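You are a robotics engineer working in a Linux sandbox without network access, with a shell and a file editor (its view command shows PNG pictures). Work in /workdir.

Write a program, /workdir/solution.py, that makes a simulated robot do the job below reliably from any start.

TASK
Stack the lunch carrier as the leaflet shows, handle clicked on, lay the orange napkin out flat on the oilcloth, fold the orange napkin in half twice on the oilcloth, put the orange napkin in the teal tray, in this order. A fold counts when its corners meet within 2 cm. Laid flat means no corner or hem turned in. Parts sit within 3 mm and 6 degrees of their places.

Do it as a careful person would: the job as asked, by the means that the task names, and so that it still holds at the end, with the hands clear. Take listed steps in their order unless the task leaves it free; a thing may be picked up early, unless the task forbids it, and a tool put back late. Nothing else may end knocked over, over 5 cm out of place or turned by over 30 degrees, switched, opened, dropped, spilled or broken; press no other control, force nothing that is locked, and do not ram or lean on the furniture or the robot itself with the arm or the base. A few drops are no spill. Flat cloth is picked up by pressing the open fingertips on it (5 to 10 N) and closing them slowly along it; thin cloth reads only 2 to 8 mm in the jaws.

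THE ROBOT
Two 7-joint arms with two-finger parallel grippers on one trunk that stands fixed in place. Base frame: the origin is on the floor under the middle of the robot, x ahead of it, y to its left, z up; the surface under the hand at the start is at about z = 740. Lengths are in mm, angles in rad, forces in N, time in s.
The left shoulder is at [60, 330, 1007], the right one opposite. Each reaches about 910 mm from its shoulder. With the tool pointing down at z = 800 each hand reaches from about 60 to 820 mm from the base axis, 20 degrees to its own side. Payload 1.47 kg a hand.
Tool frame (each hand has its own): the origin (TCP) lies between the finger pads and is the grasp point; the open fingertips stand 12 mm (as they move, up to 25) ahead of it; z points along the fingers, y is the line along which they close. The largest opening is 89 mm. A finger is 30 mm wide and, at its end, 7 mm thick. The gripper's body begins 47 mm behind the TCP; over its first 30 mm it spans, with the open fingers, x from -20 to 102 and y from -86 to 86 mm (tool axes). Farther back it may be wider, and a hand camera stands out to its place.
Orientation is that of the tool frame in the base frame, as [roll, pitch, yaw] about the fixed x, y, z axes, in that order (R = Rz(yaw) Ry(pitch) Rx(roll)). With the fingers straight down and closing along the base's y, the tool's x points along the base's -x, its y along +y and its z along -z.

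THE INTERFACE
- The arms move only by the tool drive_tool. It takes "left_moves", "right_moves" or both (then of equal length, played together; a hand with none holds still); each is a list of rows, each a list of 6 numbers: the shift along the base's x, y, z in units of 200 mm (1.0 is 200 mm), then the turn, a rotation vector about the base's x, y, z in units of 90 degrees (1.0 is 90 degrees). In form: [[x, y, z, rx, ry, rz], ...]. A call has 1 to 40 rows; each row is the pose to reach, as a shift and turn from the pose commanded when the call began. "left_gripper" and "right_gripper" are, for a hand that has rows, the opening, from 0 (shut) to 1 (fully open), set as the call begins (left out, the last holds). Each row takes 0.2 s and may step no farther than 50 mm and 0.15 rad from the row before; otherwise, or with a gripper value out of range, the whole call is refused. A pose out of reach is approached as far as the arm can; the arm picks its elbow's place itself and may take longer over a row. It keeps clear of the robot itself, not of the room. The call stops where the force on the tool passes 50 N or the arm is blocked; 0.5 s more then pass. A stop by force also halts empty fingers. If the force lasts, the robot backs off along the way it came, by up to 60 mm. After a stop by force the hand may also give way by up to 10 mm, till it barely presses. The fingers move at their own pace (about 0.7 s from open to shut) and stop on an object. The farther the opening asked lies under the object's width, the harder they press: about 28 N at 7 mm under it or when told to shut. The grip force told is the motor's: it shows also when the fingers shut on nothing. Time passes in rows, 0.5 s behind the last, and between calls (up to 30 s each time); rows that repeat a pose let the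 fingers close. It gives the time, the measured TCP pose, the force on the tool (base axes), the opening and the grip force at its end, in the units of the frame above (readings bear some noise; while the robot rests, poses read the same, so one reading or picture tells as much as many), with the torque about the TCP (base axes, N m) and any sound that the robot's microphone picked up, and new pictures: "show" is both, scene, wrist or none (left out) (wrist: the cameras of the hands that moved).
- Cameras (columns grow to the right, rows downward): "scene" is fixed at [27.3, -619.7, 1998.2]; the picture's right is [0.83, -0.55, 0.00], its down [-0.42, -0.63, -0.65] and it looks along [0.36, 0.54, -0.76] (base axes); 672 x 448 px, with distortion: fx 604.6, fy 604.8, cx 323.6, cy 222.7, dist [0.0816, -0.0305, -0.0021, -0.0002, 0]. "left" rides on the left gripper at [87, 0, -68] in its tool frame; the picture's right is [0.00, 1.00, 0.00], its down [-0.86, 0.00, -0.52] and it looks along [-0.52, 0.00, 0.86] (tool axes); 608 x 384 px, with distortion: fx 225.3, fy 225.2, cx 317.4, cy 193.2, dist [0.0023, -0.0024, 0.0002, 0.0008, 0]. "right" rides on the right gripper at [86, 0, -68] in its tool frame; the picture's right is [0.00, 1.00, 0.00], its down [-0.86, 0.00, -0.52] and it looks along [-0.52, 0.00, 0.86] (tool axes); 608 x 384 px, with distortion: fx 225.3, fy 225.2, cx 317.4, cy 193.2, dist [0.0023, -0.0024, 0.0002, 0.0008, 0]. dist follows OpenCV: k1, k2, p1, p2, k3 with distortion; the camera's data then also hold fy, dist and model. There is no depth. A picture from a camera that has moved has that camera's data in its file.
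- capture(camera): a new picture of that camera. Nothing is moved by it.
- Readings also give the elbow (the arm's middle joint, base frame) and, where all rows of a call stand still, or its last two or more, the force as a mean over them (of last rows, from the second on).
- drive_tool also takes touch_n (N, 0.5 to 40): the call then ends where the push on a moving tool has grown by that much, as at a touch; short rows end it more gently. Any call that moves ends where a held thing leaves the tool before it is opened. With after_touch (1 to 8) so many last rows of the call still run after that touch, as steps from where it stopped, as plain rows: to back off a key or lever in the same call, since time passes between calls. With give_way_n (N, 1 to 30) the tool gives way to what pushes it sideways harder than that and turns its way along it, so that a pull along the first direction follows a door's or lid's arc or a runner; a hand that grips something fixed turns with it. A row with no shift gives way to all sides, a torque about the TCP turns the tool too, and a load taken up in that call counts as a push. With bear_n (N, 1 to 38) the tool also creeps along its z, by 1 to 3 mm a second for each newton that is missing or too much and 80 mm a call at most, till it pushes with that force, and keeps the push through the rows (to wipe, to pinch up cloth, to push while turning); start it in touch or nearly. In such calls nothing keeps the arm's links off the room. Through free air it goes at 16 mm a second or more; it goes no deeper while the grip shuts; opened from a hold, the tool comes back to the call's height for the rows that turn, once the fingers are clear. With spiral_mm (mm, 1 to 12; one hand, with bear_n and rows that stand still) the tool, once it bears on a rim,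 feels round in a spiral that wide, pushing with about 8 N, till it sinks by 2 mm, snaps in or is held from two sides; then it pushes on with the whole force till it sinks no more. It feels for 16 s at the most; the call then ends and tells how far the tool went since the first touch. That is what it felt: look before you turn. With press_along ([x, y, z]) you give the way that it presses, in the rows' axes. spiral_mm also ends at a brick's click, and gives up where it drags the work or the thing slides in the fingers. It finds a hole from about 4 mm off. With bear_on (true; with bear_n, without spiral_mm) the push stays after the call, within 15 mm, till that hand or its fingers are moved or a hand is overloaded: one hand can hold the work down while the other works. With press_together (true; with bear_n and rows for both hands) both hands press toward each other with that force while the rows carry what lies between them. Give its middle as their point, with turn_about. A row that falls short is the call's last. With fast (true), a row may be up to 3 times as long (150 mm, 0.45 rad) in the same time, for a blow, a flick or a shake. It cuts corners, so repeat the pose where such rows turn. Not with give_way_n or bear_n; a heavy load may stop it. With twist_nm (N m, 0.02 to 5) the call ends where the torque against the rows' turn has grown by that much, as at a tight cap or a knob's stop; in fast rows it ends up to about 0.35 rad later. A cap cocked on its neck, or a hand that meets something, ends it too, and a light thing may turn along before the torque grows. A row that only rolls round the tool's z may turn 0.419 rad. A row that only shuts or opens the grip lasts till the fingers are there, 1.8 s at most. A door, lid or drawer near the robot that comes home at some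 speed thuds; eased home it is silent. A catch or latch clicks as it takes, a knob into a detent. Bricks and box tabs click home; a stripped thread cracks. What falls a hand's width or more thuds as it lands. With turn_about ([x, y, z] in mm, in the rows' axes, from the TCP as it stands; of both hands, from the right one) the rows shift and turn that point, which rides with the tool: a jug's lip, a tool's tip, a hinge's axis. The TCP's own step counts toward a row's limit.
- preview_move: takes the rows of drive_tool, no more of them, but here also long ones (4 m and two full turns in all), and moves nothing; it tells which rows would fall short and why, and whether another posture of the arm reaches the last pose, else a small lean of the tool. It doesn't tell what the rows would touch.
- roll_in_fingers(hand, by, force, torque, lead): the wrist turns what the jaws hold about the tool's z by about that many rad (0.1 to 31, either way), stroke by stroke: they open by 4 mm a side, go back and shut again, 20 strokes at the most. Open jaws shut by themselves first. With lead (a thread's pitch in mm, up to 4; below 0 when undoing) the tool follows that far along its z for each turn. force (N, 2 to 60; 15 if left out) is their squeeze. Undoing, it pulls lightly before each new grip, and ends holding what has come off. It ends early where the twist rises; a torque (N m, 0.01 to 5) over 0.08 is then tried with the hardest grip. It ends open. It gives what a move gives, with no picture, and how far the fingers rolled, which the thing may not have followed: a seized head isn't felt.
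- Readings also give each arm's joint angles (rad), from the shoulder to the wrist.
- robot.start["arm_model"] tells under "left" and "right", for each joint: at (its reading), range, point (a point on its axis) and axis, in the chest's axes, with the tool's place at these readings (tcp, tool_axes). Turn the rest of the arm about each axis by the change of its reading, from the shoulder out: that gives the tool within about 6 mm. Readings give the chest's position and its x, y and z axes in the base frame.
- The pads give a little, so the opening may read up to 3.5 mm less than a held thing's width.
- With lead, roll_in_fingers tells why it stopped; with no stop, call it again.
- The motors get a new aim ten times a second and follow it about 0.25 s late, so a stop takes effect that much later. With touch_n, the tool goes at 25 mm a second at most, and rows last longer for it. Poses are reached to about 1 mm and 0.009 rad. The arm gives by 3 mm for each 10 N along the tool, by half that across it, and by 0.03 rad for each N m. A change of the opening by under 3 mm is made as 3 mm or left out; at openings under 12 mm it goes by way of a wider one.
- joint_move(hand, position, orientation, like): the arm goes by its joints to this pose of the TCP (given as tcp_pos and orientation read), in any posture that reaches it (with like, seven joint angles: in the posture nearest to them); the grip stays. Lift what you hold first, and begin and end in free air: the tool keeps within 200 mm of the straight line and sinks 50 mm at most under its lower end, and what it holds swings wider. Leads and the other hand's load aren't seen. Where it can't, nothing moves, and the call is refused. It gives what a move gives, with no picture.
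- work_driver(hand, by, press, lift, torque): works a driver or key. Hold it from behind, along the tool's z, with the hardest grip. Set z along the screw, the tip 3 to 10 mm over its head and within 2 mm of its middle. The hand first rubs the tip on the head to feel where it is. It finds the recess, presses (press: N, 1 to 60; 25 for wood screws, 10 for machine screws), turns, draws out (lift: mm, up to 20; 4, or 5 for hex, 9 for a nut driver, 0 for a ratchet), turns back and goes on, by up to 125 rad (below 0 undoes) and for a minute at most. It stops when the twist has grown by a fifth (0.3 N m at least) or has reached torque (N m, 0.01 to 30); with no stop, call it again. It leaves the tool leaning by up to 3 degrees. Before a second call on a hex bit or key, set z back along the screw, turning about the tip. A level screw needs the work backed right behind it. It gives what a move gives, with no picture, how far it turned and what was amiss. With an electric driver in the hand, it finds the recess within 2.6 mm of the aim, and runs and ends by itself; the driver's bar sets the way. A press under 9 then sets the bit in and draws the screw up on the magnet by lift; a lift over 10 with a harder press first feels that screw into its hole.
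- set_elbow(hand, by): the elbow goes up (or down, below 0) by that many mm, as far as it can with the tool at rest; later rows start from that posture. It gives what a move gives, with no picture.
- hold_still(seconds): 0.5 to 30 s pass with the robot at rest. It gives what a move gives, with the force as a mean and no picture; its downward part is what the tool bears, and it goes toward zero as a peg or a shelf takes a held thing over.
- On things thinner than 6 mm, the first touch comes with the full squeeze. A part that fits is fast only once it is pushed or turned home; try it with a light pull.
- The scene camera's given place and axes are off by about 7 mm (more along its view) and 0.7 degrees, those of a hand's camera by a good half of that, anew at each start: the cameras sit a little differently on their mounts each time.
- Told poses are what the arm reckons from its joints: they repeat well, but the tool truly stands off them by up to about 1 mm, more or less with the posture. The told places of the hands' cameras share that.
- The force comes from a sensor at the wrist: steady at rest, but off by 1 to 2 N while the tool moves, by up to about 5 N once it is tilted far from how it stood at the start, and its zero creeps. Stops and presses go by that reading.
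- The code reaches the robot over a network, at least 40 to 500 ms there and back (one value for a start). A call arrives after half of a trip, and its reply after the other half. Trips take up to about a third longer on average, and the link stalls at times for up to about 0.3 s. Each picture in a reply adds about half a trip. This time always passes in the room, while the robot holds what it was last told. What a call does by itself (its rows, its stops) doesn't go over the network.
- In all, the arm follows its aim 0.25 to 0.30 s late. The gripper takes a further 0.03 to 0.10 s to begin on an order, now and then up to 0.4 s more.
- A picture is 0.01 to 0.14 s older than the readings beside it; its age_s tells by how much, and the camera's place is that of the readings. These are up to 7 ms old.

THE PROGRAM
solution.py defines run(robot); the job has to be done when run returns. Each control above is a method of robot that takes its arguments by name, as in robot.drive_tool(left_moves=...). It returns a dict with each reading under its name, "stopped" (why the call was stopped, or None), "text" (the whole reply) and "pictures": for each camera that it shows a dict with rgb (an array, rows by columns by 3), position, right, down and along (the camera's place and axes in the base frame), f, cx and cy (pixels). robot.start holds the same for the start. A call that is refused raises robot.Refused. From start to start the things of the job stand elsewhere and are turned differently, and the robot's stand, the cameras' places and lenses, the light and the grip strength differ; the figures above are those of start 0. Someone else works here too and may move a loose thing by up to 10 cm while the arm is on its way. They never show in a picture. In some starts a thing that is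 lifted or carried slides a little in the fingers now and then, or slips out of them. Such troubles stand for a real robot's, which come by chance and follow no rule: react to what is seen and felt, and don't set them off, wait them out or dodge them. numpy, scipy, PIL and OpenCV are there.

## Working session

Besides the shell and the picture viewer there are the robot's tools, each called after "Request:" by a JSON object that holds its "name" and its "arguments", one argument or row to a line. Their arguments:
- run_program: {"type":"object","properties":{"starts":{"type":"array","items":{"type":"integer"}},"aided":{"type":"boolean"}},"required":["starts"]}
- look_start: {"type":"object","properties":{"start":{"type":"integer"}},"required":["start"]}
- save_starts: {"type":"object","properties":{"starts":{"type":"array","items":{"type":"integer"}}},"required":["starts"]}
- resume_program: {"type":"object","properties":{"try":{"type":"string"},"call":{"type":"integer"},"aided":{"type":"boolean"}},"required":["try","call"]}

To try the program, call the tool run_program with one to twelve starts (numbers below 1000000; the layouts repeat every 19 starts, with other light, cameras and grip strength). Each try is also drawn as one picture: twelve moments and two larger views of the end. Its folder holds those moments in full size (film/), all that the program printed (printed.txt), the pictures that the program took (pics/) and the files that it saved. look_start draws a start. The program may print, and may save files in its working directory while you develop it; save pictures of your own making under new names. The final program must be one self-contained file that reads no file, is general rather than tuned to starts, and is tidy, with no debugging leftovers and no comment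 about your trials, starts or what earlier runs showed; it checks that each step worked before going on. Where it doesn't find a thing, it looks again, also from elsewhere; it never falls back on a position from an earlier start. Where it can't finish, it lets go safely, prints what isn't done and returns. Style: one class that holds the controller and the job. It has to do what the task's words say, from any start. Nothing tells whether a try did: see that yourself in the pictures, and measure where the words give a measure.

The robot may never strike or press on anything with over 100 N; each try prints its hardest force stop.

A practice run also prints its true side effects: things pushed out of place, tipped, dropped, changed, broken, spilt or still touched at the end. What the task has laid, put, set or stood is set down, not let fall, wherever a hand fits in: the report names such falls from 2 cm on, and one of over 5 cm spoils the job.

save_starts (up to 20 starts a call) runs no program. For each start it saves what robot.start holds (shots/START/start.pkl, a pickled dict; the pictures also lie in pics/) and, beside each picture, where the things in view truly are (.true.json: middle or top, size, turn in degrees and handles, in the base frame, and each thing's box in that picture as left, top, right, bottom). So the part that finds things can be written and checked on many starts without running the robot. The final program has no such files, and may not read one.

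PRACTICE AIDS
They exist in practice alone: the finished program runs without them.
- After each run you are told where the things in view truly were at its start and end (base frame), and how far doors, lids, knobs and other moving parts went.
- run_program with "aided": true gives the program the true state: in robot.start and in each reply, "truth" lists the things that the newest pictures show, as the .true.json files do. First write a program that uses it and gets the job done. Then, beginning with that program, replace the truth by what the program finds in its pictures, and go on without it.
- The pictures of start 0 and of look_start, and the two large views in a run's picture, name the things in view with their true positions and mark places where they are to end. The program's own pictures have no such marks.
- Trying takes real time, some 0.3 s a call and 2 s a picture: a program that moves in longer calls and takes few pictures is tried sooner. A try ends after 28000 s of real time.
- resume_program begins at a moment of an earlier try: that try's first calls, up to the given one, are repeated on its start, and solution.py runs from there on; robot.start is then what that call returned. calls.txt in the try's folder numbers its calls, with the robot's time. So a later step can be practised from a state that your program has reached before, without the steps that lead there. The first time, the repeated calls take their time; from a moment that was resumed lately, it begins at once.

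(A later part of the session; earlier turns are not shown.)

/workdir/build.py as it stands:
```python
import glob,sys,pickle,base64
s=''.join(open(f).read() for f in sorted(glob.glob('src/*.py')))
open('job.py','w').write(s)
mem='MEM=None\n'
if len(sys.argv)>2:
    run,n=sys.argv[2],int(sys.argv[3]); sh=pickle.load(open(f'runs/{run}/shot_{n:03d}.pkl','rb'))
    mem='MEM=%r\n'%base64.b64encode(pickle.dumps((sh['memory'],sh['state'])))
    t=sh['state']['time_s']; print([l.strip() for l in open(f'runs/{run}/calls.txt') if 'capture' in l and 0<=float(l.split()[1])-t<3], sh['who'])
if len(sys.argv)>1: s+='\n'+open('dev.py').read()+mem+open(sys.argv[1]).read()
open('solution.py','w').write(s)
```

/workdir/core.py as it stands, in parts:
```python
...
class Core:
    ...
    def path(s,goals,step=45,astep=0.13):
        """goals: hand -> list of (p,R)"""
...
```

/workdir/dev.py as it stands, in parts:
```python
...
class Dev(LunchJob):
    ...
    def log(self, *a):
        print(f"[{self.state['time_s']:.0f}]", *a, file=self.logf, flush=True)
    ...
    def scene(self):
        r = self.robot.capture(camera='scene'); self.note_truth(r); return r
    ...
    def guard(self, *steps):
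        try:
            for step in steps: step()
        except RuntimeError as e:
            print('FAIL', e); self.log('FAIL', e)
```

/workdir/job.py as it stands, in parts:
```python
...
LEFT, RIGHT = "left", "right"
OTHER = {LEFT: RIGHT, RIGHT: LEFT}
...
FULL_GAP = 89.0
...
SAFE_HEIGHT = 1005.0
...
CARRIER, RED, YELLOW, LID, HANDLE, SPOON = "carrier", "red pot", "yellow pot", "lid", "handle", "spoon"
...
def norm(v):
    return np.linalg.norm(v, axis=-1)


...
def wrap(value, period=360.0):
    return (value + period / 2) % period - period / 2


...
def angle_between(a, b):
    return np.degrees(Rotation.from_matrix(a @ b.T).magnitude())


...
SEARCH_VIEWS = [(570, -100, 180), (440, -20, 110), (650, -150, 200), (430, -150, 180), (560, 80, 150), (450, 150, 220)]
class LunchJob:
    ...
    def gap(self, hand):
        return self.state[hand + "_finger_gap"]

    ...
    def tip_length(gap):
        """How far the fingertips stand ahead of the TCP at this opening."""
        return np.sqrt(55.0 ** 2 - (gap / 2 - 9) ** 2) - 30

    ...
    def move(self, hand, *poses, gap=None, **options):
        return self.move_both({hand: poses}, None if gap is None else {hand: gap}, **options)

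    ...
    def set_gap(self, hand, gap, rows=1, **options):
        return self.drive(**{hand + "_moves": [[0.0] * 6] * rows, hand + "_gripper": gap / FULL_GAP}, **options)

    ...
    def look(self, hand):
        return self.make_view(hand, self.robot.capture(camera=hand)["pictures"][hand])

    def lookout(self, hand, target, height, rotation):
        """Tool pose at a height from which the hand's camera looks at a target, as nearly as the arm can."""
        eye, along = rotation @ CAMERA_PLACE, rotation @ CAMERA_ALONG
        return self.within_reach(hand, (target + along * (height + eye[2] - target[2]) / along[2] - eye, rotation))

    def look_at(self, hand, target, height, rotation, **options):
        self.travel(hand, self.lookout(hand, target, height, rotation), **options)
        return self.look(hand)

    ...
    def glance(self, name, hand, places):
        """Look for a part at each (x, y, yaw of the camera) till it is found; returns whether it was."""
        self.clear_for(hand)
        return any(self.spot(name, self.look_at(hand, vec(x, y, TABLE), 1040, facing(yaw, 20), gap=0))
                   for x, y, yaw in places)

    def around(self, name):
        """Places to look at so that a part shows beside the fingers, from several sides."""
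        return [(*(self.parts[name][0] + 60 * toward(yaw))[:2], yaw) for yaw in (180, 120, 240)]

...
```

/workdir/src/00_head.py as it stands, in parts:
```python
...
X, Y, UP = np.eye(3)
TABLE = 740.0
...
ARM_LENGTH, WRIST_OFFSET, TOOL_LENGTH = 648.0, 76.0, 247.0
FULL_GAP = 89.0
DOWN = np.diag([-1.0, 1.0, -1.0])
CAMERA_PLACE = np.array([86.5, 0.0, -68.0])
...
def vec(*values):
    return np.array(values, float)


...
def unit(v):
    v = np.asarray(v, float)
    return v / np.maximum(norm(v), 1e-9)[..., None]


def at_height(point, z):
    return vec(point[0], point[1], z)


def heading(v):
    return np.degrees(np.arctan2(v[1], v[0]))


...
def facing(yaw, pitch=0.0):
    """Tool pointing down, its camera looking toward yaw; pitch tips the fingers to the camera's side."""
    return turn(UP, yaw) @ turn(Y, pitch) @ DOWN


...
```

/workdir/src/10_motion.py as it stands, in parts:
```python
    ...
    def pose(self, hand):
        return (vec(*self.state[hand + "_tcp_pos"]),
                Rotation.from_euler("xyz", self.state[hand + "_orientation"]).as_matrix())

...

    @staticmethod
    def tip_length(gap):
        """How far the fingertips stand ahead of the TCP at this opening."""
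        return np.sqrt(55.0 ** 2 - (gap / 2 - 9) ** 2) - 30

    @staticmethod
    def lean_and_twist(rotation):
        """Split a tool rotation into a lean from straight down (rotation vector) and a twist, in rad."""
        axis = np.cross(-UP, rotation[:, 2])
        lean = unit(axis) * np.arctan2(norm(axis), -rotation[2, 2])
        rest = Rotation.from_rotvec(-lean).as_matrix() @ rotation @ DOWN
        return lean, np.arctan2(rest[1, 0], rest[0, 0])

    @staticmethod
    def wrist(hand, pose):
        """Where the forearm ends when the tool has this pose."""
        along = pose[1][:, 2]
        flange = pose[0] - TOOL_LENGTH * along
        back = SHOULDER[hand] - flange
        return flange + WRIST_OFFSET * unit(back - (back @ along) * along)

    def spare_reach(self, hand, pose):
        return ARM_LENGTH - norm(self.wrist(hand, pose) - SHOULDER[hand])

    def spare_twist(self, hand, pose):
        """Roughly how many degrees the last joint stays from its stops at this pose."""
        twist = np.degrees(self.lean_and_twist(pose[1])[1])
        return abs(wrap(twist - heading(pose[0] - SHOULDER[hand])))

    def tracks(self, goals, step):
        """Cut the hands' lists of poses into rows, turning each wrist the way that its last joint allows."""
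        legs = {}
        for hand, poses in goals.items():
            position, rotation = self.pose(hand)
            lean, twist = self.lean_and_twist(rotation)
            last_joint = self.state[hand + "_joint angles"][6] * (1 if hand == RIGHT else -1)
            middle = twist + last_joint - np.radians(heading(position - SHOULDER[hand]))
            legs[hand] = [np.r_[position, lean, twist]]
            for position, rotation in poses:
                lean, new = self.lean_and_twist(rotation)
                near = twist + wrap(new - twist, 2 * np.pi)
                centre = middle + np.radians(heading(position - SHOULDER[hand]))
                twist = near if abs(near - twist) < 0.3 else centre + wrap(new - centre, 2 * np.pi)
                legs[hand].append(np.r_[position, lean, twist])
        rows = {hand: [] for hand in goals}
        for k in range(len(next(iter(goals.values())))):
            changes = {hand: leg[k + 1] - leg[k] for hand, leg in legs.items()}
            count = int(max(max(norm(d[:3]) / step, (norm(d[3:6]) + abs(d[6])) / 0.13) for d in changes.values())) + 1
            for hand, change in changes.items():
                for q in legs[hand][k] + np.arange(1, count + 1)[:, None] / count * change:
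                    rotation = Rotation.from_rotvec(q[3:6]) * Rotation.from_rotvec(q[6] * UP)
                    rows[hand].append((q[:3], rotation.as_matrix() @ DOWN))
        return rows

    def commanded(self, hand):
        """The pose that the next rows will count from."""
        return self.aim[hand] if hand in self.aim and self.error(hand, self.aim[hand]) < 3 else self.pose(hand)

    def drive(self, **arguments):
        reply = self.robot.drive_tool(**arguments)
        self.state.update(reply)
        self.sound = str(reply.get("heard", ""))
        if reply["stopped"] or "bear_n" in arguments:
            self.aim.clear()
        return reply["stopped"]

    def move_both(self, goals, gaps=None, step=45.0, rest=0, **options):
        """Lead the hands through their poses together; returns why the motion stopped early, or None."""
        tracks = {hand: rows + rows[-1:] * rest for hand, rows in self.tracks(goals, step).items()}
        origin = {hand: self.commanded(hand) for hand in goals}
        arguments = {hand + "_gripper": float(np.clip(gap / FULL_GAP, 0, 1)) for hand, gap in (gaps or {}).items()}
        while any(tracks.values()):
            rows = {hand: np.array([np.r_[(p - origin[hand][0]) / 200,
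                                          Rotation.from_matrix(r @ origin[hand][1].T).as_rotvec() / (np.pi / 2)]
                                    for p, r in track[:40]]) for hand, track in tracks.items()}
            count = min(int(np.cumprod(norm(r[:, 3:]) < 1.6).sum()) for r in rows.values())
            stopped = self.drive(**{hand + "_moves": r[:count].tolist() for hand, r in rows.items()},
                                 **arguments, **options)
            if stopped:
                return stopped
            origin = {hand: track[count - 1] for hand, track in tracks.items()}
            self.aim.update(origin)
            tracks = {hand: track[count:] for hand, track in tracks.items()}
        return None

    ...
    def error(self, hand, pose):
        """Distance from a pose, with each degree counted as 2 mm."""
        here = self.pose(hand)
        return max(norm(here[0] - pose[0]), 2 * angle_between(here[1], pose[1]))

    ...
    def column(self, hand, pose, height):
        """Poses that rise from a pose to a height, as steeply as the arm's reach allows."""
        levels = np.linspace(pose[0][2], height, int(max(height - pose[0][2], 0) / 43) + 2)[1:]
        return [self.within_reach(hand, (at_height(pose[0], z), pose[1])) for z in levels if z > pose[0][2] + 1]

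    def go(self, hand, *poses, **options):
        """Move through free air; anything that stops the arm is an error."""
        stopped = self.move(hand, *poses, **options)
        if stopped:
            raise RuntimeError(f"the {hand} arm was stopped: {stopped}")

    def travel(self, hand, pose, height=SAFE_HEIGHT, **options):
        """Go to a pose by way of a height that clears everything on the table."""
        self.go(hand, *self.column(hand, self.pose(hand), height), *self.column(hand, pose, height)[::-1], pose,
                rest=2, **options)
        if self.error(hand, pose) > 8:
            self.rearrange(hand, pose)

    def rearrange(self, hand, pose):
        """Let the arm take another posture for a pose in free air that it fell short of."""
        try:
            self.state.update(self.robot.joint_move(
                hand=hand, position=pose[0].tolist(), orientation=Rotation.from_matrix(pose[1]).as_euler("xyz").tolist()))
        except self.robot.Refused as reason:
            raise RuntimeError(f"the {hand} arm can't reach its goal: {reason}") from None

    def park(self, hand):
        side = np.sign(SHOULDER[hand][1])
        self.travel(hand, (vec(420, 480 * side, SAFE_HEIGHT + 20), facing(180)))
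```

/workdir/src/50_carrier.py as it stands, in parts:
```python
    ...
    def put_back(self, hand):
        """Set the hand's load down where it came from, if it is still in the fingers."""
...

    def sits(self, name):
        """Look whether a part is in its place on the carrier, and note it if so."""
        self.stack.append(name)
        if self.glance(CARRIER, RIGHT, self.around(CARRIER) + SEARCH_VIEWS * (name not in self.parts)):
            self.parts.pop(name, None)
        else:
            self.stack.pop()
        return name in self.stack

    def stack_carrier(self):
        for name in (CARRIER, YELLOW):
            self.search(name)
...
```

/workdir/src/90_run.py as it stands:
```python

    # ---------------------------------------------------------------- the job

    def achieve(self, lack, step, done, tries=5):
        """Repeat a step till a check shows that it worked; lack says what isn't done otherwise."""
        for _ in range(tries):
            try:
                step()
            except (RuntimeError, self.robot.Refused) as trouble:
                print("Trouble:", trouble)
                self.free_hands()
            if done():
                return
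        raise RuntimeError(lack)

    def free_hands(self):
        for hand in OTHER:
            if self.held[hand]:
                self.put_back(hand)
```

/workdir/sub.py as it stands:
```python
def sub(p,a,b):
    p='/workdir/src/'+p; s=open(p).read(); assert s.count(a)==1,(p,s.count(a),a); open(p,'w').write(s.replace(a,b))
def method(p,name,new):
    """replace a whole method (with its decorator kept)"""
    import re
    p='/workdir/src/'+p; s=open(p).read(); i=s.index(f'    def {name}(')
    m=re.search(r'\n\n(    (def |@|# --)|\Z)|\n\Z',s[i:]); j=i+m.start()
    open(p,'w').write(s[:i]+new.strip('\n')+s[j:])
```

Request:
{"name": "resume_program", "arguments": {
  "try": "013_start12",
  "call": 84
}}

```text
start 12: the program ran to its end; ended at 220 s after 12 calls; force stops 0; side effects: cantina handle is still touched; picture: runs/014_start12/film.png
truly, at the start (base frame, mm): lunch carrier middle [551.0, 23.0, 835.0], turned 91.0 degrees; red lunch pot middle [391.0, 30.0, 767.0], turned -99.0 degrees; yellow lunch pot middle [702.0, 20.0, 767.0], turned -90.0 degrees; carrier lid middle [470.0, -132.0, 754.0], turned -90.0 degrees; lunch spoon middle [699.0, -185.0, 746.0], turned 99.0 degrees; carrier handle middle [621.0, -107.0, 749.0], turned -9.0 degrees; orange napkin middle [457.0, 603.0, 759.0], its own corners [[503.0, 614.0, 741.0], [500.0, 485.0, 741.0], [505.0, 627.0, 769.0], [373.0, 722.0, 754.0]], 21% lying open; oilcloth top [540.0, 320.0, 740.0], turned -90.0 degrees; lunch tray top [690.0, 640.0, 744.0], turned -90.0 degrees; red stave middle [568.0, -267.0, 814.0], turned -90.0 degrees; blue stave middle [614.0, -267.0, 814.0], turned -90.0 degrees; white stave middle [660.0, -267.0, 814.0], turned -90.0 degrees
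truly, at the end (base frame, mm): lunch carrier middle [550.0, 23.0, 835.0], turned 91.0 degrees; red lunch pot middle [533.0, 22.0, 815.0], turned -89.0 degrees; yellow lunch pot middle [532.0, 22.0, 863.0], turned -89.0 degrees; carrier lid middle [532.0, 23.0, 898.0], turned 17.0 degrees; lunch spoon middle [699.0, -185.0, 746.0], turned 99.0 degrees; carrier handle middle [621.0, -107.0, 763.0], turned -8.0 degrees; orange napkin middle [457.0, 603.0, 759.0], its own corners [[503.0, 614.0, 741.0], [500.0, 485.0, 741.0], [505.0, 627.0, 769.0], [373.0, 722.0, 754.0]], 21% lying open; oilcloth top [540.0, 320.0, 740.0], turned -90.0 degrees; lunch tray top [690.0, 640.0, 744.0], turned -90.0 degrees; white stave middle [660.0, -267.0, 814.0], turned -90.0 degrees; blue stave middle [614.0, -267.0, 814.0], turned -90.0 degrees; red stave middle [568.0, -267.0, 814.0], turned -90.0 degrees; red stave middle [660.0, -345.0, 814.0], turned -90.0 degrees; stave board middle [615.0, -345.0, 750.0], turned -90.0 degrees; white stave middle [614.0, -345.0, 814.0], turned -90.0 degrees; blue stave middle [568.0, -345.0, 814.0], turned -90.0 degrees
27 [[ 0.  0.  1.]
 [-1. -0.  0.]
 [ 0. -1.  0.]] {'stopped': None, 'text': 'right hand would fall short: row 21, 22, 23, 24 (row 21: joint 7 at its end (1 is at the shoulder); short by 2.0 mm and 1.292 rad; another posture of the arm reaches the last pose)', 'right hand would fall short': 'row 21, 22, 23, 24 (row 21: joint 7 at its end (1 is at the shoulder); short by 2.0 mm and 1.292 rad; another posture of the arm reaches the last pose)'}
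{'stopped': None, 'text': 'every row is in reach', 'every row is in reach': ''}
{'left': {'at': [-0.93759, -0.4208, 0.2508, 2.04919, 0.10071, 1.50098, 2.42513], 'range': [[-3.05433, 3.05433], [-2.02458, 2.05949], [-3.05433, 3.05433], [-0.05236, 3.15905], [-3.05433, 3.05433], [-1.65806, 3.10669], [-3.05433, 3.05433]], 'point': [[60.0, 330.0, 0.0], [60.0, 330.0, 0.0], [-10.8, 233.5, 267.4], [27.2, 263.2, 288.2], [294.4, 484.8, 341.5], [294.4, 484.8, 341.5], [351.7, 534.7, 244.6]], 'axis': [[0.0, 0.0, -1.0], [-0.8062, 0.5917, 0.0], [0.2417, 0.3292, -0.9128], [-0.6469, 0.7558, 0.1014], [-0.7534, -0.654, 0.069], [-0.6555, 0.7552, 0.0012], [0.0002, -0.0014, 1.0]], 'slides': [False, False, False, False, False, False, False], 'tcp': [351.7, 534.9, 94.8], 'tool_axes': [[-1.0, 0.0016, 0.0002], [0.0016, 1.0, 0.0014], [-0.0002, 0.0014, -1.0]]}, 'right': {'at': [0.52639, 0.19705, 0.21066, 1.42995, -0.04154, 1.51844, -2.40437], 'range': [[-3.05433, 3.05433], [-2.02458, 2.05949], [-3.05433, 3.05433], [-0.05236, 3.15905], [-3.05433, 3.05433], [-1.65806, 3.10669], [-3.05433, 3.05433]], 'point': [[60.0, -330.0, 0.0], [60.0, -330.0, 0.0], [109.6, -301.2, 287.3], [147.6, -266.4, 277.3], [406.4, -36.6, 336.9], [406.4, -36.6, 336.9], [462.8, 14.4, 239.9]], 'axis': [[0.0, 0.0, 1.0], [-0.5025, 0.8646, 0.0], [0.1692, 0.0983, 0.9807], [-0.6687, 0.7424, 0.0409], [0.7406, 0.6699, -0.0518], [-0.6708, 0.7416, -0.0005], [0.0007, 0.0, -1.0]], 'slides': [False, False, False, False, False, False, False], 'tcp': [462.9, 14.4, 90.1], 'tool_axes': [[-1.0, 0.002, -0.0007], [0.002, 1.0, 0.0], [0.0007, 0.0, -1.0]]}}
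```

```bash
cd /workdir && cat > t1.py <<'E'
from sub import *
M='10_motion.py';C='50_carrier.py'
sub(M,'''    def tracks(self, goals, step):
        """Cut the hands' lists of poses into rows, turning each wrist the way that its last joint allows."""
''','''    def tracks(self, goals, step, other_way=False):
        """Cut the hands' lists of poses into rows, turning each wrist the way that its last joint should allow."""
''')
sub(M,'''                twist = near if abs(near - twist) < 0.3 else centre + wrap(new - centre, 2 * np.pi)
''','''                if abs(near - twist) > 0.3:
                    near = centre + wrap(new - centre, 2 * np.pi)
                    near -= other_way * 2 * np.pi * np.sign(near - twist)
                twist = near
''')
method(M,'move_both','''
    @staticmethod
    def as_rows(origin, track):
        return np.array([np.r_[(p - origin[0]) / 200, Rotation.from_matrix(r @ origin[1].T).as_rotvec() / (np.pi / 2)]
                         for p, r in track])

    def can_follow(self, hand, poses, other_way=False):
        """Ask the robot whether an arm could follow these poses."""
        track = self.tracks({hand: poses}, 45, other_way)[hand]
        rows = self.as_rows(self.commanded(hand), track[::-(len(track) // 40 + 1)][::-1])
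        try:
            return "every row is in reach" in self.robot.preview_move(**{hand + "_moves": rows.tolist()})["text"]
        except self.robot.Refused:
            return False

    def move_both(self, goals, gaps=None, step=45.0, rest=0, other_way=False, **options):
        """Lead the hands through their poses together; returns why the motion stopped early, or None."""
        tracks = {hand: rows + rows[-1:] * rest for hand, rows in self.tracks(goals, step, other_way).items()}
        origin = {hand: self.commanded(hand) for hand in goals}
        arguments = {hand + "_gripper": float(np.clip(gap / FULL_GAP, 0, 1)) for hand, gap in (gaps or {}).items()}
        while any(tracks.values()):
            rows = {hand: self.as_rows(origin[hand], track[:40]) for hand, track in tracks.items()}
            count = min(int(np.cumprod(norm(r[:, 3:]) < 1.6).sum()) for r in rows.values())
            stopped = self.drive(**{hand + "_moves": r[:count].tolist() for hand, r in rows.items()},
                                 **arguments, **options)
            if stopped:
                return stopped
            origin = {hand: track[count - 1] for hand, track in tracks.items()}
            self.aim.update(origin)
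            tracks = {hand: track[count:] for hand, track in tracks.items()}
        return None
''')
method(M,'travel','''
    def travel(self, hand, pose, height=SAFE_HEIGHT, **options):
        """Go to a pose by way of a height that clears everything on the table."""
        poses = self.column(hand, self.pose(hand), height) + self.column(hand, pose, height)[::-1] + [pose]
        turning = angle_between(pose[1], self.pose(hand)[1]) > 20
        other_way = turning and not self.can_follow(hand, poses) and self.can_follow(hand, poses, True)
        self.go(hand, *poses, rest=2, other_way=other_way, **options)
        if self.error(hand, pose) > 8:
            self.rearrange(hand, pose)
''')
method(C,'sits','''
    def sits(self, name):
        """Look whether a part is in its place on the carrier, and note it if so."""
        self.stack.append(name)
        places = self.around(CARRIER) + SEARCH_VIEWS * (name not in self.parts)
        if self.attempt(lambda: self.glance(CARRIER, RIGHT, places)):
            self.parts.pop(name, None)
        else:
            self.stack.pop()
        return name in self.stack
''')
open('src/90_run.py','w').write('''
    # ---------------------------------------------------------------- the job

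    def attempt(self, step):
        """Run a step and return its result; after trouble, say so and return None."""
        try:
            return step()
        except (RuntimeError, self.robot.Refused) as trouble:
            print("Trouble:", trouble)
            return None

    def achieve(self, lack, step, done, tries=5):
        """Repeat a step till a check shows that it worked; lack says what isn't done otherwise."""
        for _ in range(tries):
            self.attempt(step)
            self.free_hands()
            if self.attempt(done):
                return
        raise RuntimeError(lack)

    def free_hands(self):
        for hand in 2 * list(OTHER):
            if self.held[hand]:
                self.attempt(lambda: self.put_back(hand))
''')
E
python t1.py; cat > exp.py <<'E'
def run(robot):
    j=Dev(robot)
    j.guard(j.calibrate,j.stack_carrier,lambda:j.park(LEFT),lambda:j.park(RIGHT),lambda:j.look(LEFT))
    print(j.stack, j.clicked)
E
python build.py exp.py; python -c "import solution"
```

```text
(no output)
```

Request:
{"name": "run_program", "arguments": {
  "starts": [12,17,0,7,14]
}}

```text
start 12: the program ran to its end; ended at 334 s after 167 calls; force stops 0; side effects: none; picture: runs/015_start12/film.png
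truly, at the start (base frame, mm): lunch carrier middle [551.0, 23.0, 835.0], turned 91.0 degrees; red lunch pot middle [391.0, 30.0, 767.0], turned -99.0 degrees; yellow lunch pot middle [702.0, 20.0, 767.0], turned -90.0 degrees; carrier lid middle [470.0, -132.0, 754.0], turned -90.0 degrees; lunch spoon middle [699.0, -185.0, 746.0], turned 99.0 degrees; carrier handle middle [621.0, -107.0, 749.0], turned -9.0 degrees; orange napkin middle [457.0, 603.0, 759.0], its own corners [[503.0, 614.0, 741.0], [500.0, 485.0, 741.0], [505.0, 627.0, 769.0], [373.0, 722.0, 754.0]], 21% lying open; oilcloth top [540.0, 320.0, 740.0], turned -90.0 degrees; lunch tray top [690.0, 640.0, 744.0], turned -90.0 degrees; red stave middle [568.0, -267.0, 814.0], turned -90.0 degrees; blue stave middle [614.0, -267.0, 814.0], turned -90.0 degrees; white stave middle [660.0, -267.0, 814.0], turned -90.0 degrees
truly, at the end (base frame, mm): lunch carrier middle [551.0, 23.0, 835.0], turned 91.0 degrees; red lunch pot middle [533.0, 23.0, 815.0], turned -89.0 degrees; yellow lunch pot middle [533.0, 22.0, 863.0], turned -89.0 degrees; carrier lid middle [533.0, 22.0, 898.0], turned 21.0 degrees; carrier handle middle [534.0, 23.0, 932.0], turned 91.0 degrees; orange napkin middle [457.0, 603.0, 759.0], its own corners [[503.0, 614.0, 741.0], [500.0, 485.0, 741.0], [505.0, 627.0, 769.0], [373.0, 722.0, 754.0]], 21% lying open; oilcloth top [540.0, 320.0, 740.0], turned -90.0 degrees; lunch tray top [690.0, 640.0, 744.0], turned -90.0 degrees; white stave middle [568.0, -423.0, 814.0], turned -90.0 degrees; blue stave middle [568.0, -345.0, 814.0], turned -90.0 degrees; red stave middle [614.0, -423.0, 814.0], turned -90.0 degrees; tension hoop middle [444.0, -334.0, 748.0], turned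 -60.0 degrees; drum base middle [544.0, -595.0, 840.0], turned -90.0 degrees; white stave middle [614.0, -345.0, 814.0], turned -90.0 degrees; blue stave middle [660.0, -423.0, 814.0], turned -90.0 degrees; red stave middle [568.0, -267.0, 814.0], turned -90.0 degrees
['carrier', 'red pot', 'yellow pot', 'lid', 'handle'] True

start 17: the program ran to its end; ended at 299 s after 167 calls; force stops 0; side effects: none; picture: runs/015_start17/film.png
truly, at the start (base frame, mm): lunch carrier middle [548.0, -30.0, 835.0], turned -90.0 degrees; red lunch pot middle [389.0, -2.0, 767.0], turned -97.0 degrees; yellow lunch pot middle [697.0, -9.0, 767.0], turned -89.0 degrees; carrier lid middle [470.0, -182.0, 754.0], turned -90.0 degrees; lunch spoon middle [637.0, -213.0, 746.0], turned 90.0 degrees; carrier handle middle [630.0, -146.0, 749.0], turned 175.0 degrees; orange napkin middle [491.0, 612.0, 763.0], its own corners [[542.0, 596.0, 745.0], [505.0, 504.0, 741.0], [467.0, 588.0, 794.0], [411.0, 747.0, 754.0]], 25% lying open; oilcloth top [540.0, 270.0, 740.0], turned -90.0 degrees; lunch tray top [690.0, 590.0, 744.0], turned -90.0 degrees; white stave middle [568.0, -473.0, 814.0], turned -90.0 degrees; red stave middle [614.0, -473.0, 814.0], turned -90.0 degrees; blue stave middle [568.0, -395.0, 814.0], turned -90.0 degrees; blue stave middle [660.0, -473.0, 814.0], turned -90.0 degrees; white stave middle [614.0, -395.0, 814.0], turned -90.0 degrees; red stave middle [660.0, -395.0, 814.0], turned -90.0 degrees; red stave middle [568.0, -317.0, 814.0], turned -90.0 degrees
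truly, at the end (base frame, mm): lunch carrier middle [548.0, -30.0, 835.0], turned -91.0 degrees; red lunch pot middle [564.0, -30.0, 815.0], turned -91.0 degrees; yellow lunch pot middle [564.0, -29.0, 863.0], turned -91.0 degrees; carrier lid middle [565.0, -29.0, 898.0], turned -163.0 degrees; lunch spoon middle [485.0, -28.0, 819.0], turned -91.0 degrees; carrier handle middle [565.0, -30.0, 932.0], turned 89.0 degrees; orange napkin middle [491.0, 612.0, 763.0], its own corners [[542.0, 596.0, 745.0], [505.0, 504.0, 741.0], [467.0, 588.0, 794.0], [411.0, 747.0, 754.0]], 25% lying open; oilcloth top [540.0, 270.0, 740.0], turned -90.0 degrees; lunch tray top [690.0, 590.0, 744.0], turned -90.0 degrees; white stave middle [568.0, -473.0, 814.0], turned -90.0 degrees; blue stave middle [568.0, -395.0, 814.0], turned -90.0 degrees; red stave middle [614.0, -473.0, 814.0], turned -90.0 degrees; tension hoop middle [444.0, -384.0, 748.0], turned -60.0 degrees; white stave middle [614.0, -395.0, 814.0], turned -90.0 degrees; red stave middle [568.0, -317.0, 814.0], turned -90.0 degrees; blue stave middle [660.0, -473.0, 814.0], turned -90.0 degrees
['carrier', 'red pot', 'yellow pot', 'lid', 'handle'] True

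start 0: the program ran to its end; ended at 260 s after 168 calls; force stops 0; side effects: none; picture: runs/015_start0/film.png
truly, at the start (base frame, mm): lunch carrier middle [547.0, 21.0, 835.0], turned -1.0 degrees; red lunch pot middle [388.0, -11.0, 767.0], turned -90.0 degrees; yellow lunch pot middle [702.0, -30.0, 767.0], turned -90.0 degrees; carrier lid middle [474.0, -176.0, 754.0], turned -88.0 degrees; lunch spoon middle [685.0, -219.0, 746.0], turned 101.0 degrees; carrier handle middle [666.0, -143.0, 755.0], turned -5.0 degrees; orange napkin middle [507.0, 633.0, 763.0], its own corners [[549.0, 615.0, 741.0], [503.0, 523.0, 741.0], [532.0, 637.0, 816.0], [439.0, 764.0, 764.0]], 21% lying open; oilcloth top [540.0, 270.0, 740.0], turned -90.0 degrees; lunch tray top [690.0, 590.0, 744.0], turned -90.0 degrees; white stave middle [568.0, -473.0, 814.0], turned -90.0 degrees; blue stave middle [568.0, -395.0, 814.0], turned -90.0 degrees; red stave middle [614.0, -473.0, 814.0], turned -90.0 degrees; white stave middle [614.0, -395.0, 814.0], turned -90.0 degrees; red stave middle [568.0, -317.0, 814.0], turned -90.0 degrees; tension hoop middle [444.0, -384.0, 748.0], turned -60.0 degrees; blue stave middle [614.0, -317.0, 814.0], turned -90.0 degrees
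truly, at the end (base frame, mm): lunch carrier middle [547.0, 22.0, 835.0], turned -1.0 degrees; red lunch pot middle [548.0, 38.0, 815.0], turned 0.0 degrees; yellow lunch pot middle [547.0, 39.0, 863.0], turned -1.0 degrees; carrier lid middle [547.0, 40.0, 898.0], turned -69.0 degrees; lunch spoon middle [547.0, -42.0, 819.0], turned -1.0 degrees; carrier handle middle [548.0, 38.0, 932.0], turned -1.0 degrees; orange napkin middle [507.0, 633.0, 763.0], its own corners [[549.0, 615.0, 741.0], [503.0, 523.0, 741.0], [532.0, 637.0, 816.0], [439.0, 764.0, 764.0]], 21% lying open; oilcloth top [540.0, 270.0, 740.0], turned -90.0 degrees; lunch tray top [690.0, 590.0, 744.0], turned -90.0 degrees; white stave middle [568.0, -473.0, 814.0], turned -90.0 degrees; blue stave middle [568.0, -395.0, 814.0], turned -90.0 degrees; red stave middle [614.0, -473.0, 814.0], turned -90.0 degrees; tension hoop middle [444.0, -384.0, 748.0], turned -60.0 degrees; red stave middle [568.0, -317.0, 814.0], turned -90.0 degrees; blue stave middle [660.0, -473.0, 814.0], turned -90.0 degrees; blue stave middle [614.0, -317.0, 814.0], turned -90.0 degrees
['carrier', 'red pot', 'yellow pot', 'lid', 'handle'] True

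start 7: the program ran to its end; ended at 248 s after 164 calls; force stops 0; side effects: none; picture: runs/015_start7/film.png
truly, at the start (base frame, mm): lunch carrier middle [548.0, -80.0, 835.0], turned -90.0 degrees; red lunch pot middle [391.0, -10.0, 767.0], turned 99.0 degrees; yellow lunch pot middle [702.0, -80.0, 767.0], turned -90.0 degrees; carrier lid middle [469.0, -231.0, 754.0], turned -90.0 degrees; lunch spoon middle [638.0, -263.0, 746.0], turned 90.0 degrees; carrier handle middle [668.0, -197.0, 755.0], turned -8.0 degrees; orange napkin middle [466.0, 505.0, 767.0], its own corners [[504.0, 518.0, 740.0], [508.0, 402.0, 741.0], [527.0, 498.0, 767.0], [362.0, 567.0, 742.0]], 19% lying open; oilcloth top [540.0, 220.0, 740.0], turned -90.0 degrees; lunch tray top [690.0, 540.0, 744.0], turned -90.0 degrees; blue stave middle [568.0, -445.0, 814.0], turned -90.0 degrees; white stave middle [568.0, -523.0, 814.0], turned -90.0 degrees; red stave middle [568.0, -367.0, 814.0], turned -90.0 degrees; white stave middle [614.0, -445.0, 814.0], turned -90.0 degrees; red stave middle [614.0, -523.0, 814.0], turned -90.0 degrees; tension hoop middle [444.0, -433.0, 748.0], turned -60.0 degrees; blue stave middle [614.0, -367.0, 814.0], turned -90.0 degrees
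truly, at the end (base frame, mm): lunch carrier middle [548.0, -80.0, 835.0], turned -90.0 degrees; red lunch pot middle [564.0, -80.0, 815.0], turned 90.0 degrees; yellow lunch pot middle [565.0, -80.0, 863.0], turned -90.0 degrees; lunch spoon middle [484.0, -80.0, 819.0], turned -90.0 degrees; orange napkin middle [466.0, 505.0, 767.0], its own corners [[504.0, 518.0, 740.0], [508.0, 402.0, 741.0], [527.0, 498.0, 767.0], [362.0, 567.0, 742.0]], 19% lying open; oilcloth top [540.0, 220.0, 740.0], turned -90.0 degrees; lunch tray top [690.0, 540.0, 744.0], turned -90.0 degrees; blue stave middle [568.0, -445.0, 814.0], turned -90.0 degrees; white stave middle [568.0, -523.0, 814.0], turned -90.0 degrees; tension hoop middle [444.0, -433.0, 748.0], turned -60.0 degrees; red stave middle [568.0, -367.0, 814.0], turned -90.0 degrees; white stave middle [614.0, -445.0, 814.0], turned -90.0 degrees; red stave middle [614.0, -523.0, 814.0], turned -90.0 degrees; red stave middle [660.0, -445.0, 814.0], turned -90.0 degrees; blue stave middle [660.0, -523.0, 814.0], turned -90.0 degrees; stave board middle [615.0, -445.0, 750.0], turned -90.0 degrees
['carrier', 'red pot', 'yellow pot', 'lid', 'handle'] True

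start 14: the program ran to its end; ended at 263 s after 155 calls; force stops 0; side effects: none; picture: runs/015_start14/film.png
truly, at the start (base frame, mm): lunch carrier middle [544.0, 36.0, 835.0], turned -88.0 degrees; red lunch pot middle [371.0, 106.0, 767.0], turned 73.0 degrees; yellow lunch pot middle [700.0, 39.0, 767.0], turned -86.0 degrees; carrier lid middle [470.0, -132.0, 754.0], turned -90.0 degrees; lunch spoon middle [683.0, -166.0, 746.0], turned 89.0 degrees; carrier handle middle [619.0, -108.0, 749.0], turned -4.0 degrees; orange napkin middle [479.0, 633.0, 758.0], its own corners [[507.0, 616.0, 741.0], [455.0, 499.0, 741.0], [506.0, 566.0, 757.0], [466.0, 786.0, 742.0]], 24% lying open; oilcloth top [540.0, 320.0, 740.0], turned -90.0 degrees; lunch tray top [690.0, 640.0, 744.0], turned -90.0 degrees; white stave middle [568.0, -423.0, 814.0], turned -90.0 degrees; blue stave middle [568.0, -345.0, 814.0], turned -90.0 degrees; red stave middle [614.0, -423.0, 814.0], turned -90.0 degrees; white stave middle [614.0, -345.0, 814.0], turned -90.0 degrees; tension hoop middle [444.0, -333.0, 748.0], turned -60.0 degrees; red stave middle [568.0, -267.0, 814.0], turned -90.0 degrees; blue stave middle [660.0, -423.0, 814.0], turned -90.0 degrees
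truly, at the end (base frame, mm): lunch carrier middle [544.0, 37.0, 835.0], turned -88.0 degrees; red lunch pot middle [560.0, 37.0, 815.0], turned 92.0 degrees; yellow lunch pot middle [561.0, 37.0, 863.0], turned -88.0 degrees; carrier lid middle [561.0, 38.0, 898.0], turned 23.0 degrees; lunch spoon middle [480.0, 33.0, 819.0], turned -87.0 degrees; carrier handle middle [561.0, 37.0, 932.0], turned 92.0 degrees; orange napkin middle [479.0, 633.0, 758.0], its own corners [[507.0, 616.0, 741.0], [455.0, 499.0, 741.0], [506.0, 566.0, 757.0], [466.0, 786.0, 742.0]], 24% lying open; oilcloth top [540.0, 320.0, 740.0], turned -90.0 degrees; lunch tray top [690.0, 640.0, 744.0], turned -90.0 degrees; white stave middle [568.0, -423.0, 814.0], turned -90.0 degrees; blue stave middle [568.0, -345.0, 814.0], turned -90.0 degrees; tension hoop middle [444.0, -333.0, 748.0], turned -60.0 degrees; drum base middle [544.0, -595.0, 840.0], turned -90.0 degrees; white stave middle [614.0, -345.0, 814.0], turned -90.0 degrees; red stave middle [568.0, -267.0, 814.0], turned -90.0 degrees; red stave middle [660.0, -345.0, 814.0], turned -90.0 degrees
['carrier', 'red pot', 'yellow pot', 'lid', 'handle'] True
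```

```bash
cd /workdir && mkdir -p bak && cp -r src bak/src_carrier_ok && ls runs/006_start1/*.pkl runs/005_start3/*.pkl | xargs -n1 basename | tr '\n' ' '; cat runs/006_start1/printed.txt | cut -c1-220 | head -40
```

```text
shot_firstl.pkl shot_hangL.pkl shot_hangr.pkl shot_laidl.pkl shot_pinch.pkl shot_up.pkl shot_a2r.pkl shot_ain.pkl shot_ar.pkl shot_ashut.pkl shot_b2l.pkl shot_bin.pkl shot_bl.pkl shot_bshut.pkl shot_laidl.pkl shot_tris.pkl   stop: stopped in row 1 (left hand): the force on the tool changed by as much as was asked; the commanded pose now lies on the row's line, as far along as the tool got
touch left t 11.1 p [452.5, 522.4, 766.5] F [-0.1, -0.1, 2.0] gap 50.0 gf 0.4
bear left t 12.5 p [452.6, 522.8, 765.9] F [-0.4, -1.2, 6.4] gap 50.4 gf 1.4
shut left t 16.5 p [453.3, 522.9, 769.3] F [0.1, -0.4, 6.0] gap 10.4 gf 26.5
up left t 21.9 p [418.9, 259.8, 1247.1] F [0.3, 0.0, 0.0] gap 4.4 gf 27.8
a ([[448.0, 306.0, 1141.0], [444.0, 248.0, 1183.0], [424.0, 267.0, 1248.0], [406.0, 377.0, 1034.0]], 0.11, 1270.0)
a2 ([[449.0, 306.0, 987.0], [444.0, 248.0, 1029.0], [425.0, 267.0, 1094.0], [407.0, 376.0, 880.0]], 0.11, 1116.0)
took right t 35.5 p [403.7, 371.0, 899.9] F [0.5, -0.1, 0.0] gap 10.8 gf 27.5
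  short left [ 420.  520. 1100.] [ 421.4  497.2 1098.9] [-1.051, -0.346, 0.511, 1.969, 0.155, 1.445, 0.962]
  short right [ 420.  230. 1100.] [ 414.8  247.  1082.9] [0.918, 0.911, 0.436, 0.398, -0.347, 1.73, -0.436]
  short left [ 420.  590. 1100.] [ 419.3  595.6 1101.6] [-0.909, -0.113, 0.25, 1.778, 0.033, 1.464, -0.675]
b ([[428.0, 266.0, 997.0], [469.0, 334.0, 877.0], [437.0, 249.0, 1020.0], [423.0, 265.0, 1267.0]], 0.16, 1295.0)
b2 ([[428.0, 266.0, 1000.0], [468.0, 334.0, 880.0], [436.0, 249.0, 1023.0], [423.0, 265.0, 1270.0]], 0.16, 1298.0)
took left t 59.6 p [468.0, 340.0, 898.6] F [0.3, -0.2, 0.6] gap 1.6 gf 27.8
180 left t 66.2 p [560.2, 500.5, 1051.1] F [0.2, -0.3, 0.4] gap 1.6 gf 28.2
185 left t 67.6 p [560.6, 505.1, 1049.7] F [0.4, -0.3, 0.6] gap 1.6 gf 28.1
190 left t 69.0 p [560.0, 510.1, 1050.0] F [0.2, -0.4, 0.6] gap 1.6 gf 27.6
195 left t 70.4 p [560.3, 514.6, 1049.7] F [0.4, -0.2, 0.6] gap 1.6 gf 27.3
200 left t 71.8 p [559.7, 520.2, 1050.1] F [0.3, -0.5, 0.2] gap 1.6 gf 28.1
tri ([[550.0, 324.0, 804.0], [560.0, 528.0, 1020.0], [522.0, 334.0, 854.0], [559.0, 118.0, 1036.0]], 0.25, 1054.0)
laid ([[512.0, 316.0, 741.0], [385.0, 535.0, 742.0], [501.0, 329.0, 741.0], [380.0, 115.0, 760.0]], 0.57, 772.0)
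```

View /workdir/runs/006_start1/film.png

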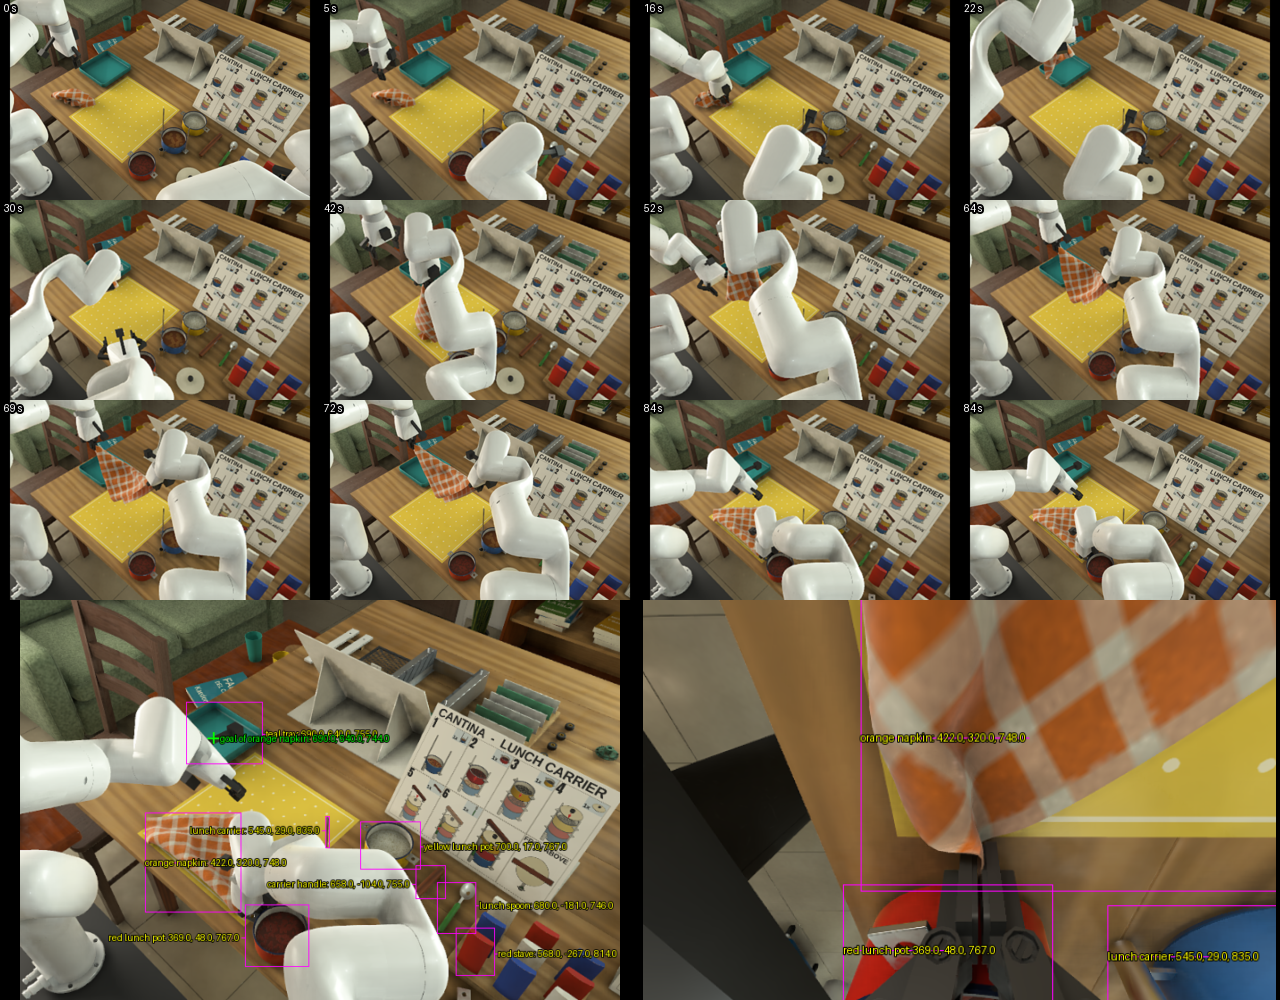

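```bash
cd /workdir && cat > src/60_cloth.py <<'E'

    # ---------------------------------------------------------------- handling cloth

    def fingertips(self, point, rotation, gap=0):
        """The tool pose that has the lowest edge of the fingertips at a point."""
        edge = -FINGER_HALF_WIDTH * np.clip(4 * rotation[2, 0], -1, 1)
        return point - rotation @ (edge, 0, self.tip_length(gap)), rotation

    def pinch(self, hand, point, rotation, gap=40, force=6):
        """Press the open fingertips on the cloth and close them along it."""
        self.go(hand, self.fingertips(point + 14 * UP, rotation, gap), gap=gap, step=30)
        self.move(hand, self.fingertips(at_height(point, TABLE - 6), rotation, gap), touch_n=3, step=10)
        for opening in (gap, *(g for g in (42, 30, 20, 12, 0) if g < gap - 5)):
            self.set_gap(hand, opening, 3 if opening == gap else 2, bear_n=force, press_along=[0, 0, -1])
E
python - <<'E'
import sys; sys.path.insert(0,'/workdir')
from sub import *
sub('00_head.py','FULL_GAP = 89.0\n','FULL_GAP, FINGER_HALF_WIDTH = 89.0, 14.0\n')
s=open('/workdir/dev.py').read()
s+='''    def nap(self, tag='', hand=None, say=True):
        if hand: self.look(hand)
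        else: self.scene()
        t = self.T['orange napkin']; c = np.array(t['own_corners'])
        line = f"{tag} {c.astype(int).tolist()} open {t['lies_open']} top {t['top_z']:.0f} gaps {self.gap(LEFT)} {self.gap(RIGHT)}".replace(', ', ',')
        self.log('NAP', line)
        if say: print(line)
        return c
    def cheat(self):
        self.scene(); self.oilcloth = vec(*self.T['oilcloth']['top']), np.eye(3)
'''
open('/workdir/dev.py','w').write(s)
E
cat > exp.py <<'E'
def run(robot):
    j=Dev(robot); j.cheat(); O=j.oilcloth[0]
    def main():
        j.move_both({h:[(at_height(j.pose(h)[0],1040),facing(180))] for h in OTHER},{h:0 for h in OTHER})
        j.travel(RIGHT,(vec(420,-250,1040),facing(180)))
        j.look_at(LEFT,vec(*j.T['orange napkin']['centre'])-50*X,1000,facing(180,20))
        c=j.nap('start'); m=vec(*j.T['orange napkin']['centre']); d=unit(at_height(m-c[1],0))
        across=round(O[1]/50)%2==0 if 0 else int(m[0])%2==0
        yaw=heading(d)+(90 if across else 0); yaw=180+wrap(yaw-180,180)
        print('ridge across' if across else 'ridge along',yaw)
        p=c[1]+(24 if across else 34)*d; R=facing(yaw)
        j.travel(LEFT,j.fingertips(p+70*UP,R),900,gap=40); j.pinch(LEFT,p,R)
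        for k,turn_by in enumerate((0,0,90,45)):
            R=facing(yaw+turn_by*(1 if yaw<200 else -1))
            top=vec(470,O[1]+20,1230)
            j.go(LEFT,(at_height(j.pose(LEFT)[0],1000),j.pose(LEFT)[1]),(top,R),rest=6)
            j.travel(RIGHT,(vec(420,O[1]-330,1040),facing(270,100)))
            if k==1:
                j.move(LEFT,*[(top+z*UP,R) for z in (-90,20,-90,20,0)],step=140,fast=True,rest=6)
            c=j.nap(f'hang{k}',RIGHT)
            if j.gap(LEFT)<0.3: return
            low=c[np.argmin(c[:,2])]; hand=j.pose(LEFT)[0]; L=hand[2]-low[2]
            a=vec(470,O[1]-140,TABLE+L+15); b=vec(470,O[1]-140+L+20,TABLE+35)
            j.go(LEFT,(a,R),rest=3); j.go(LEFT,(b,R),step=25,rest=2)
            j.travel(RIGHT,j.lookout(RIGHT,vec(470,O[1]+40,TABLE),1040,facing(270,55)))
            j.nap(f'laid{k}',RIGHT)
            j.travel(RIGHT,(vec(420,O[1]-330,1040),facing(270,100)))
    j.guard(main)
E
python build.py exp.py; python -c "import solution"
```

```text
(no output)
```

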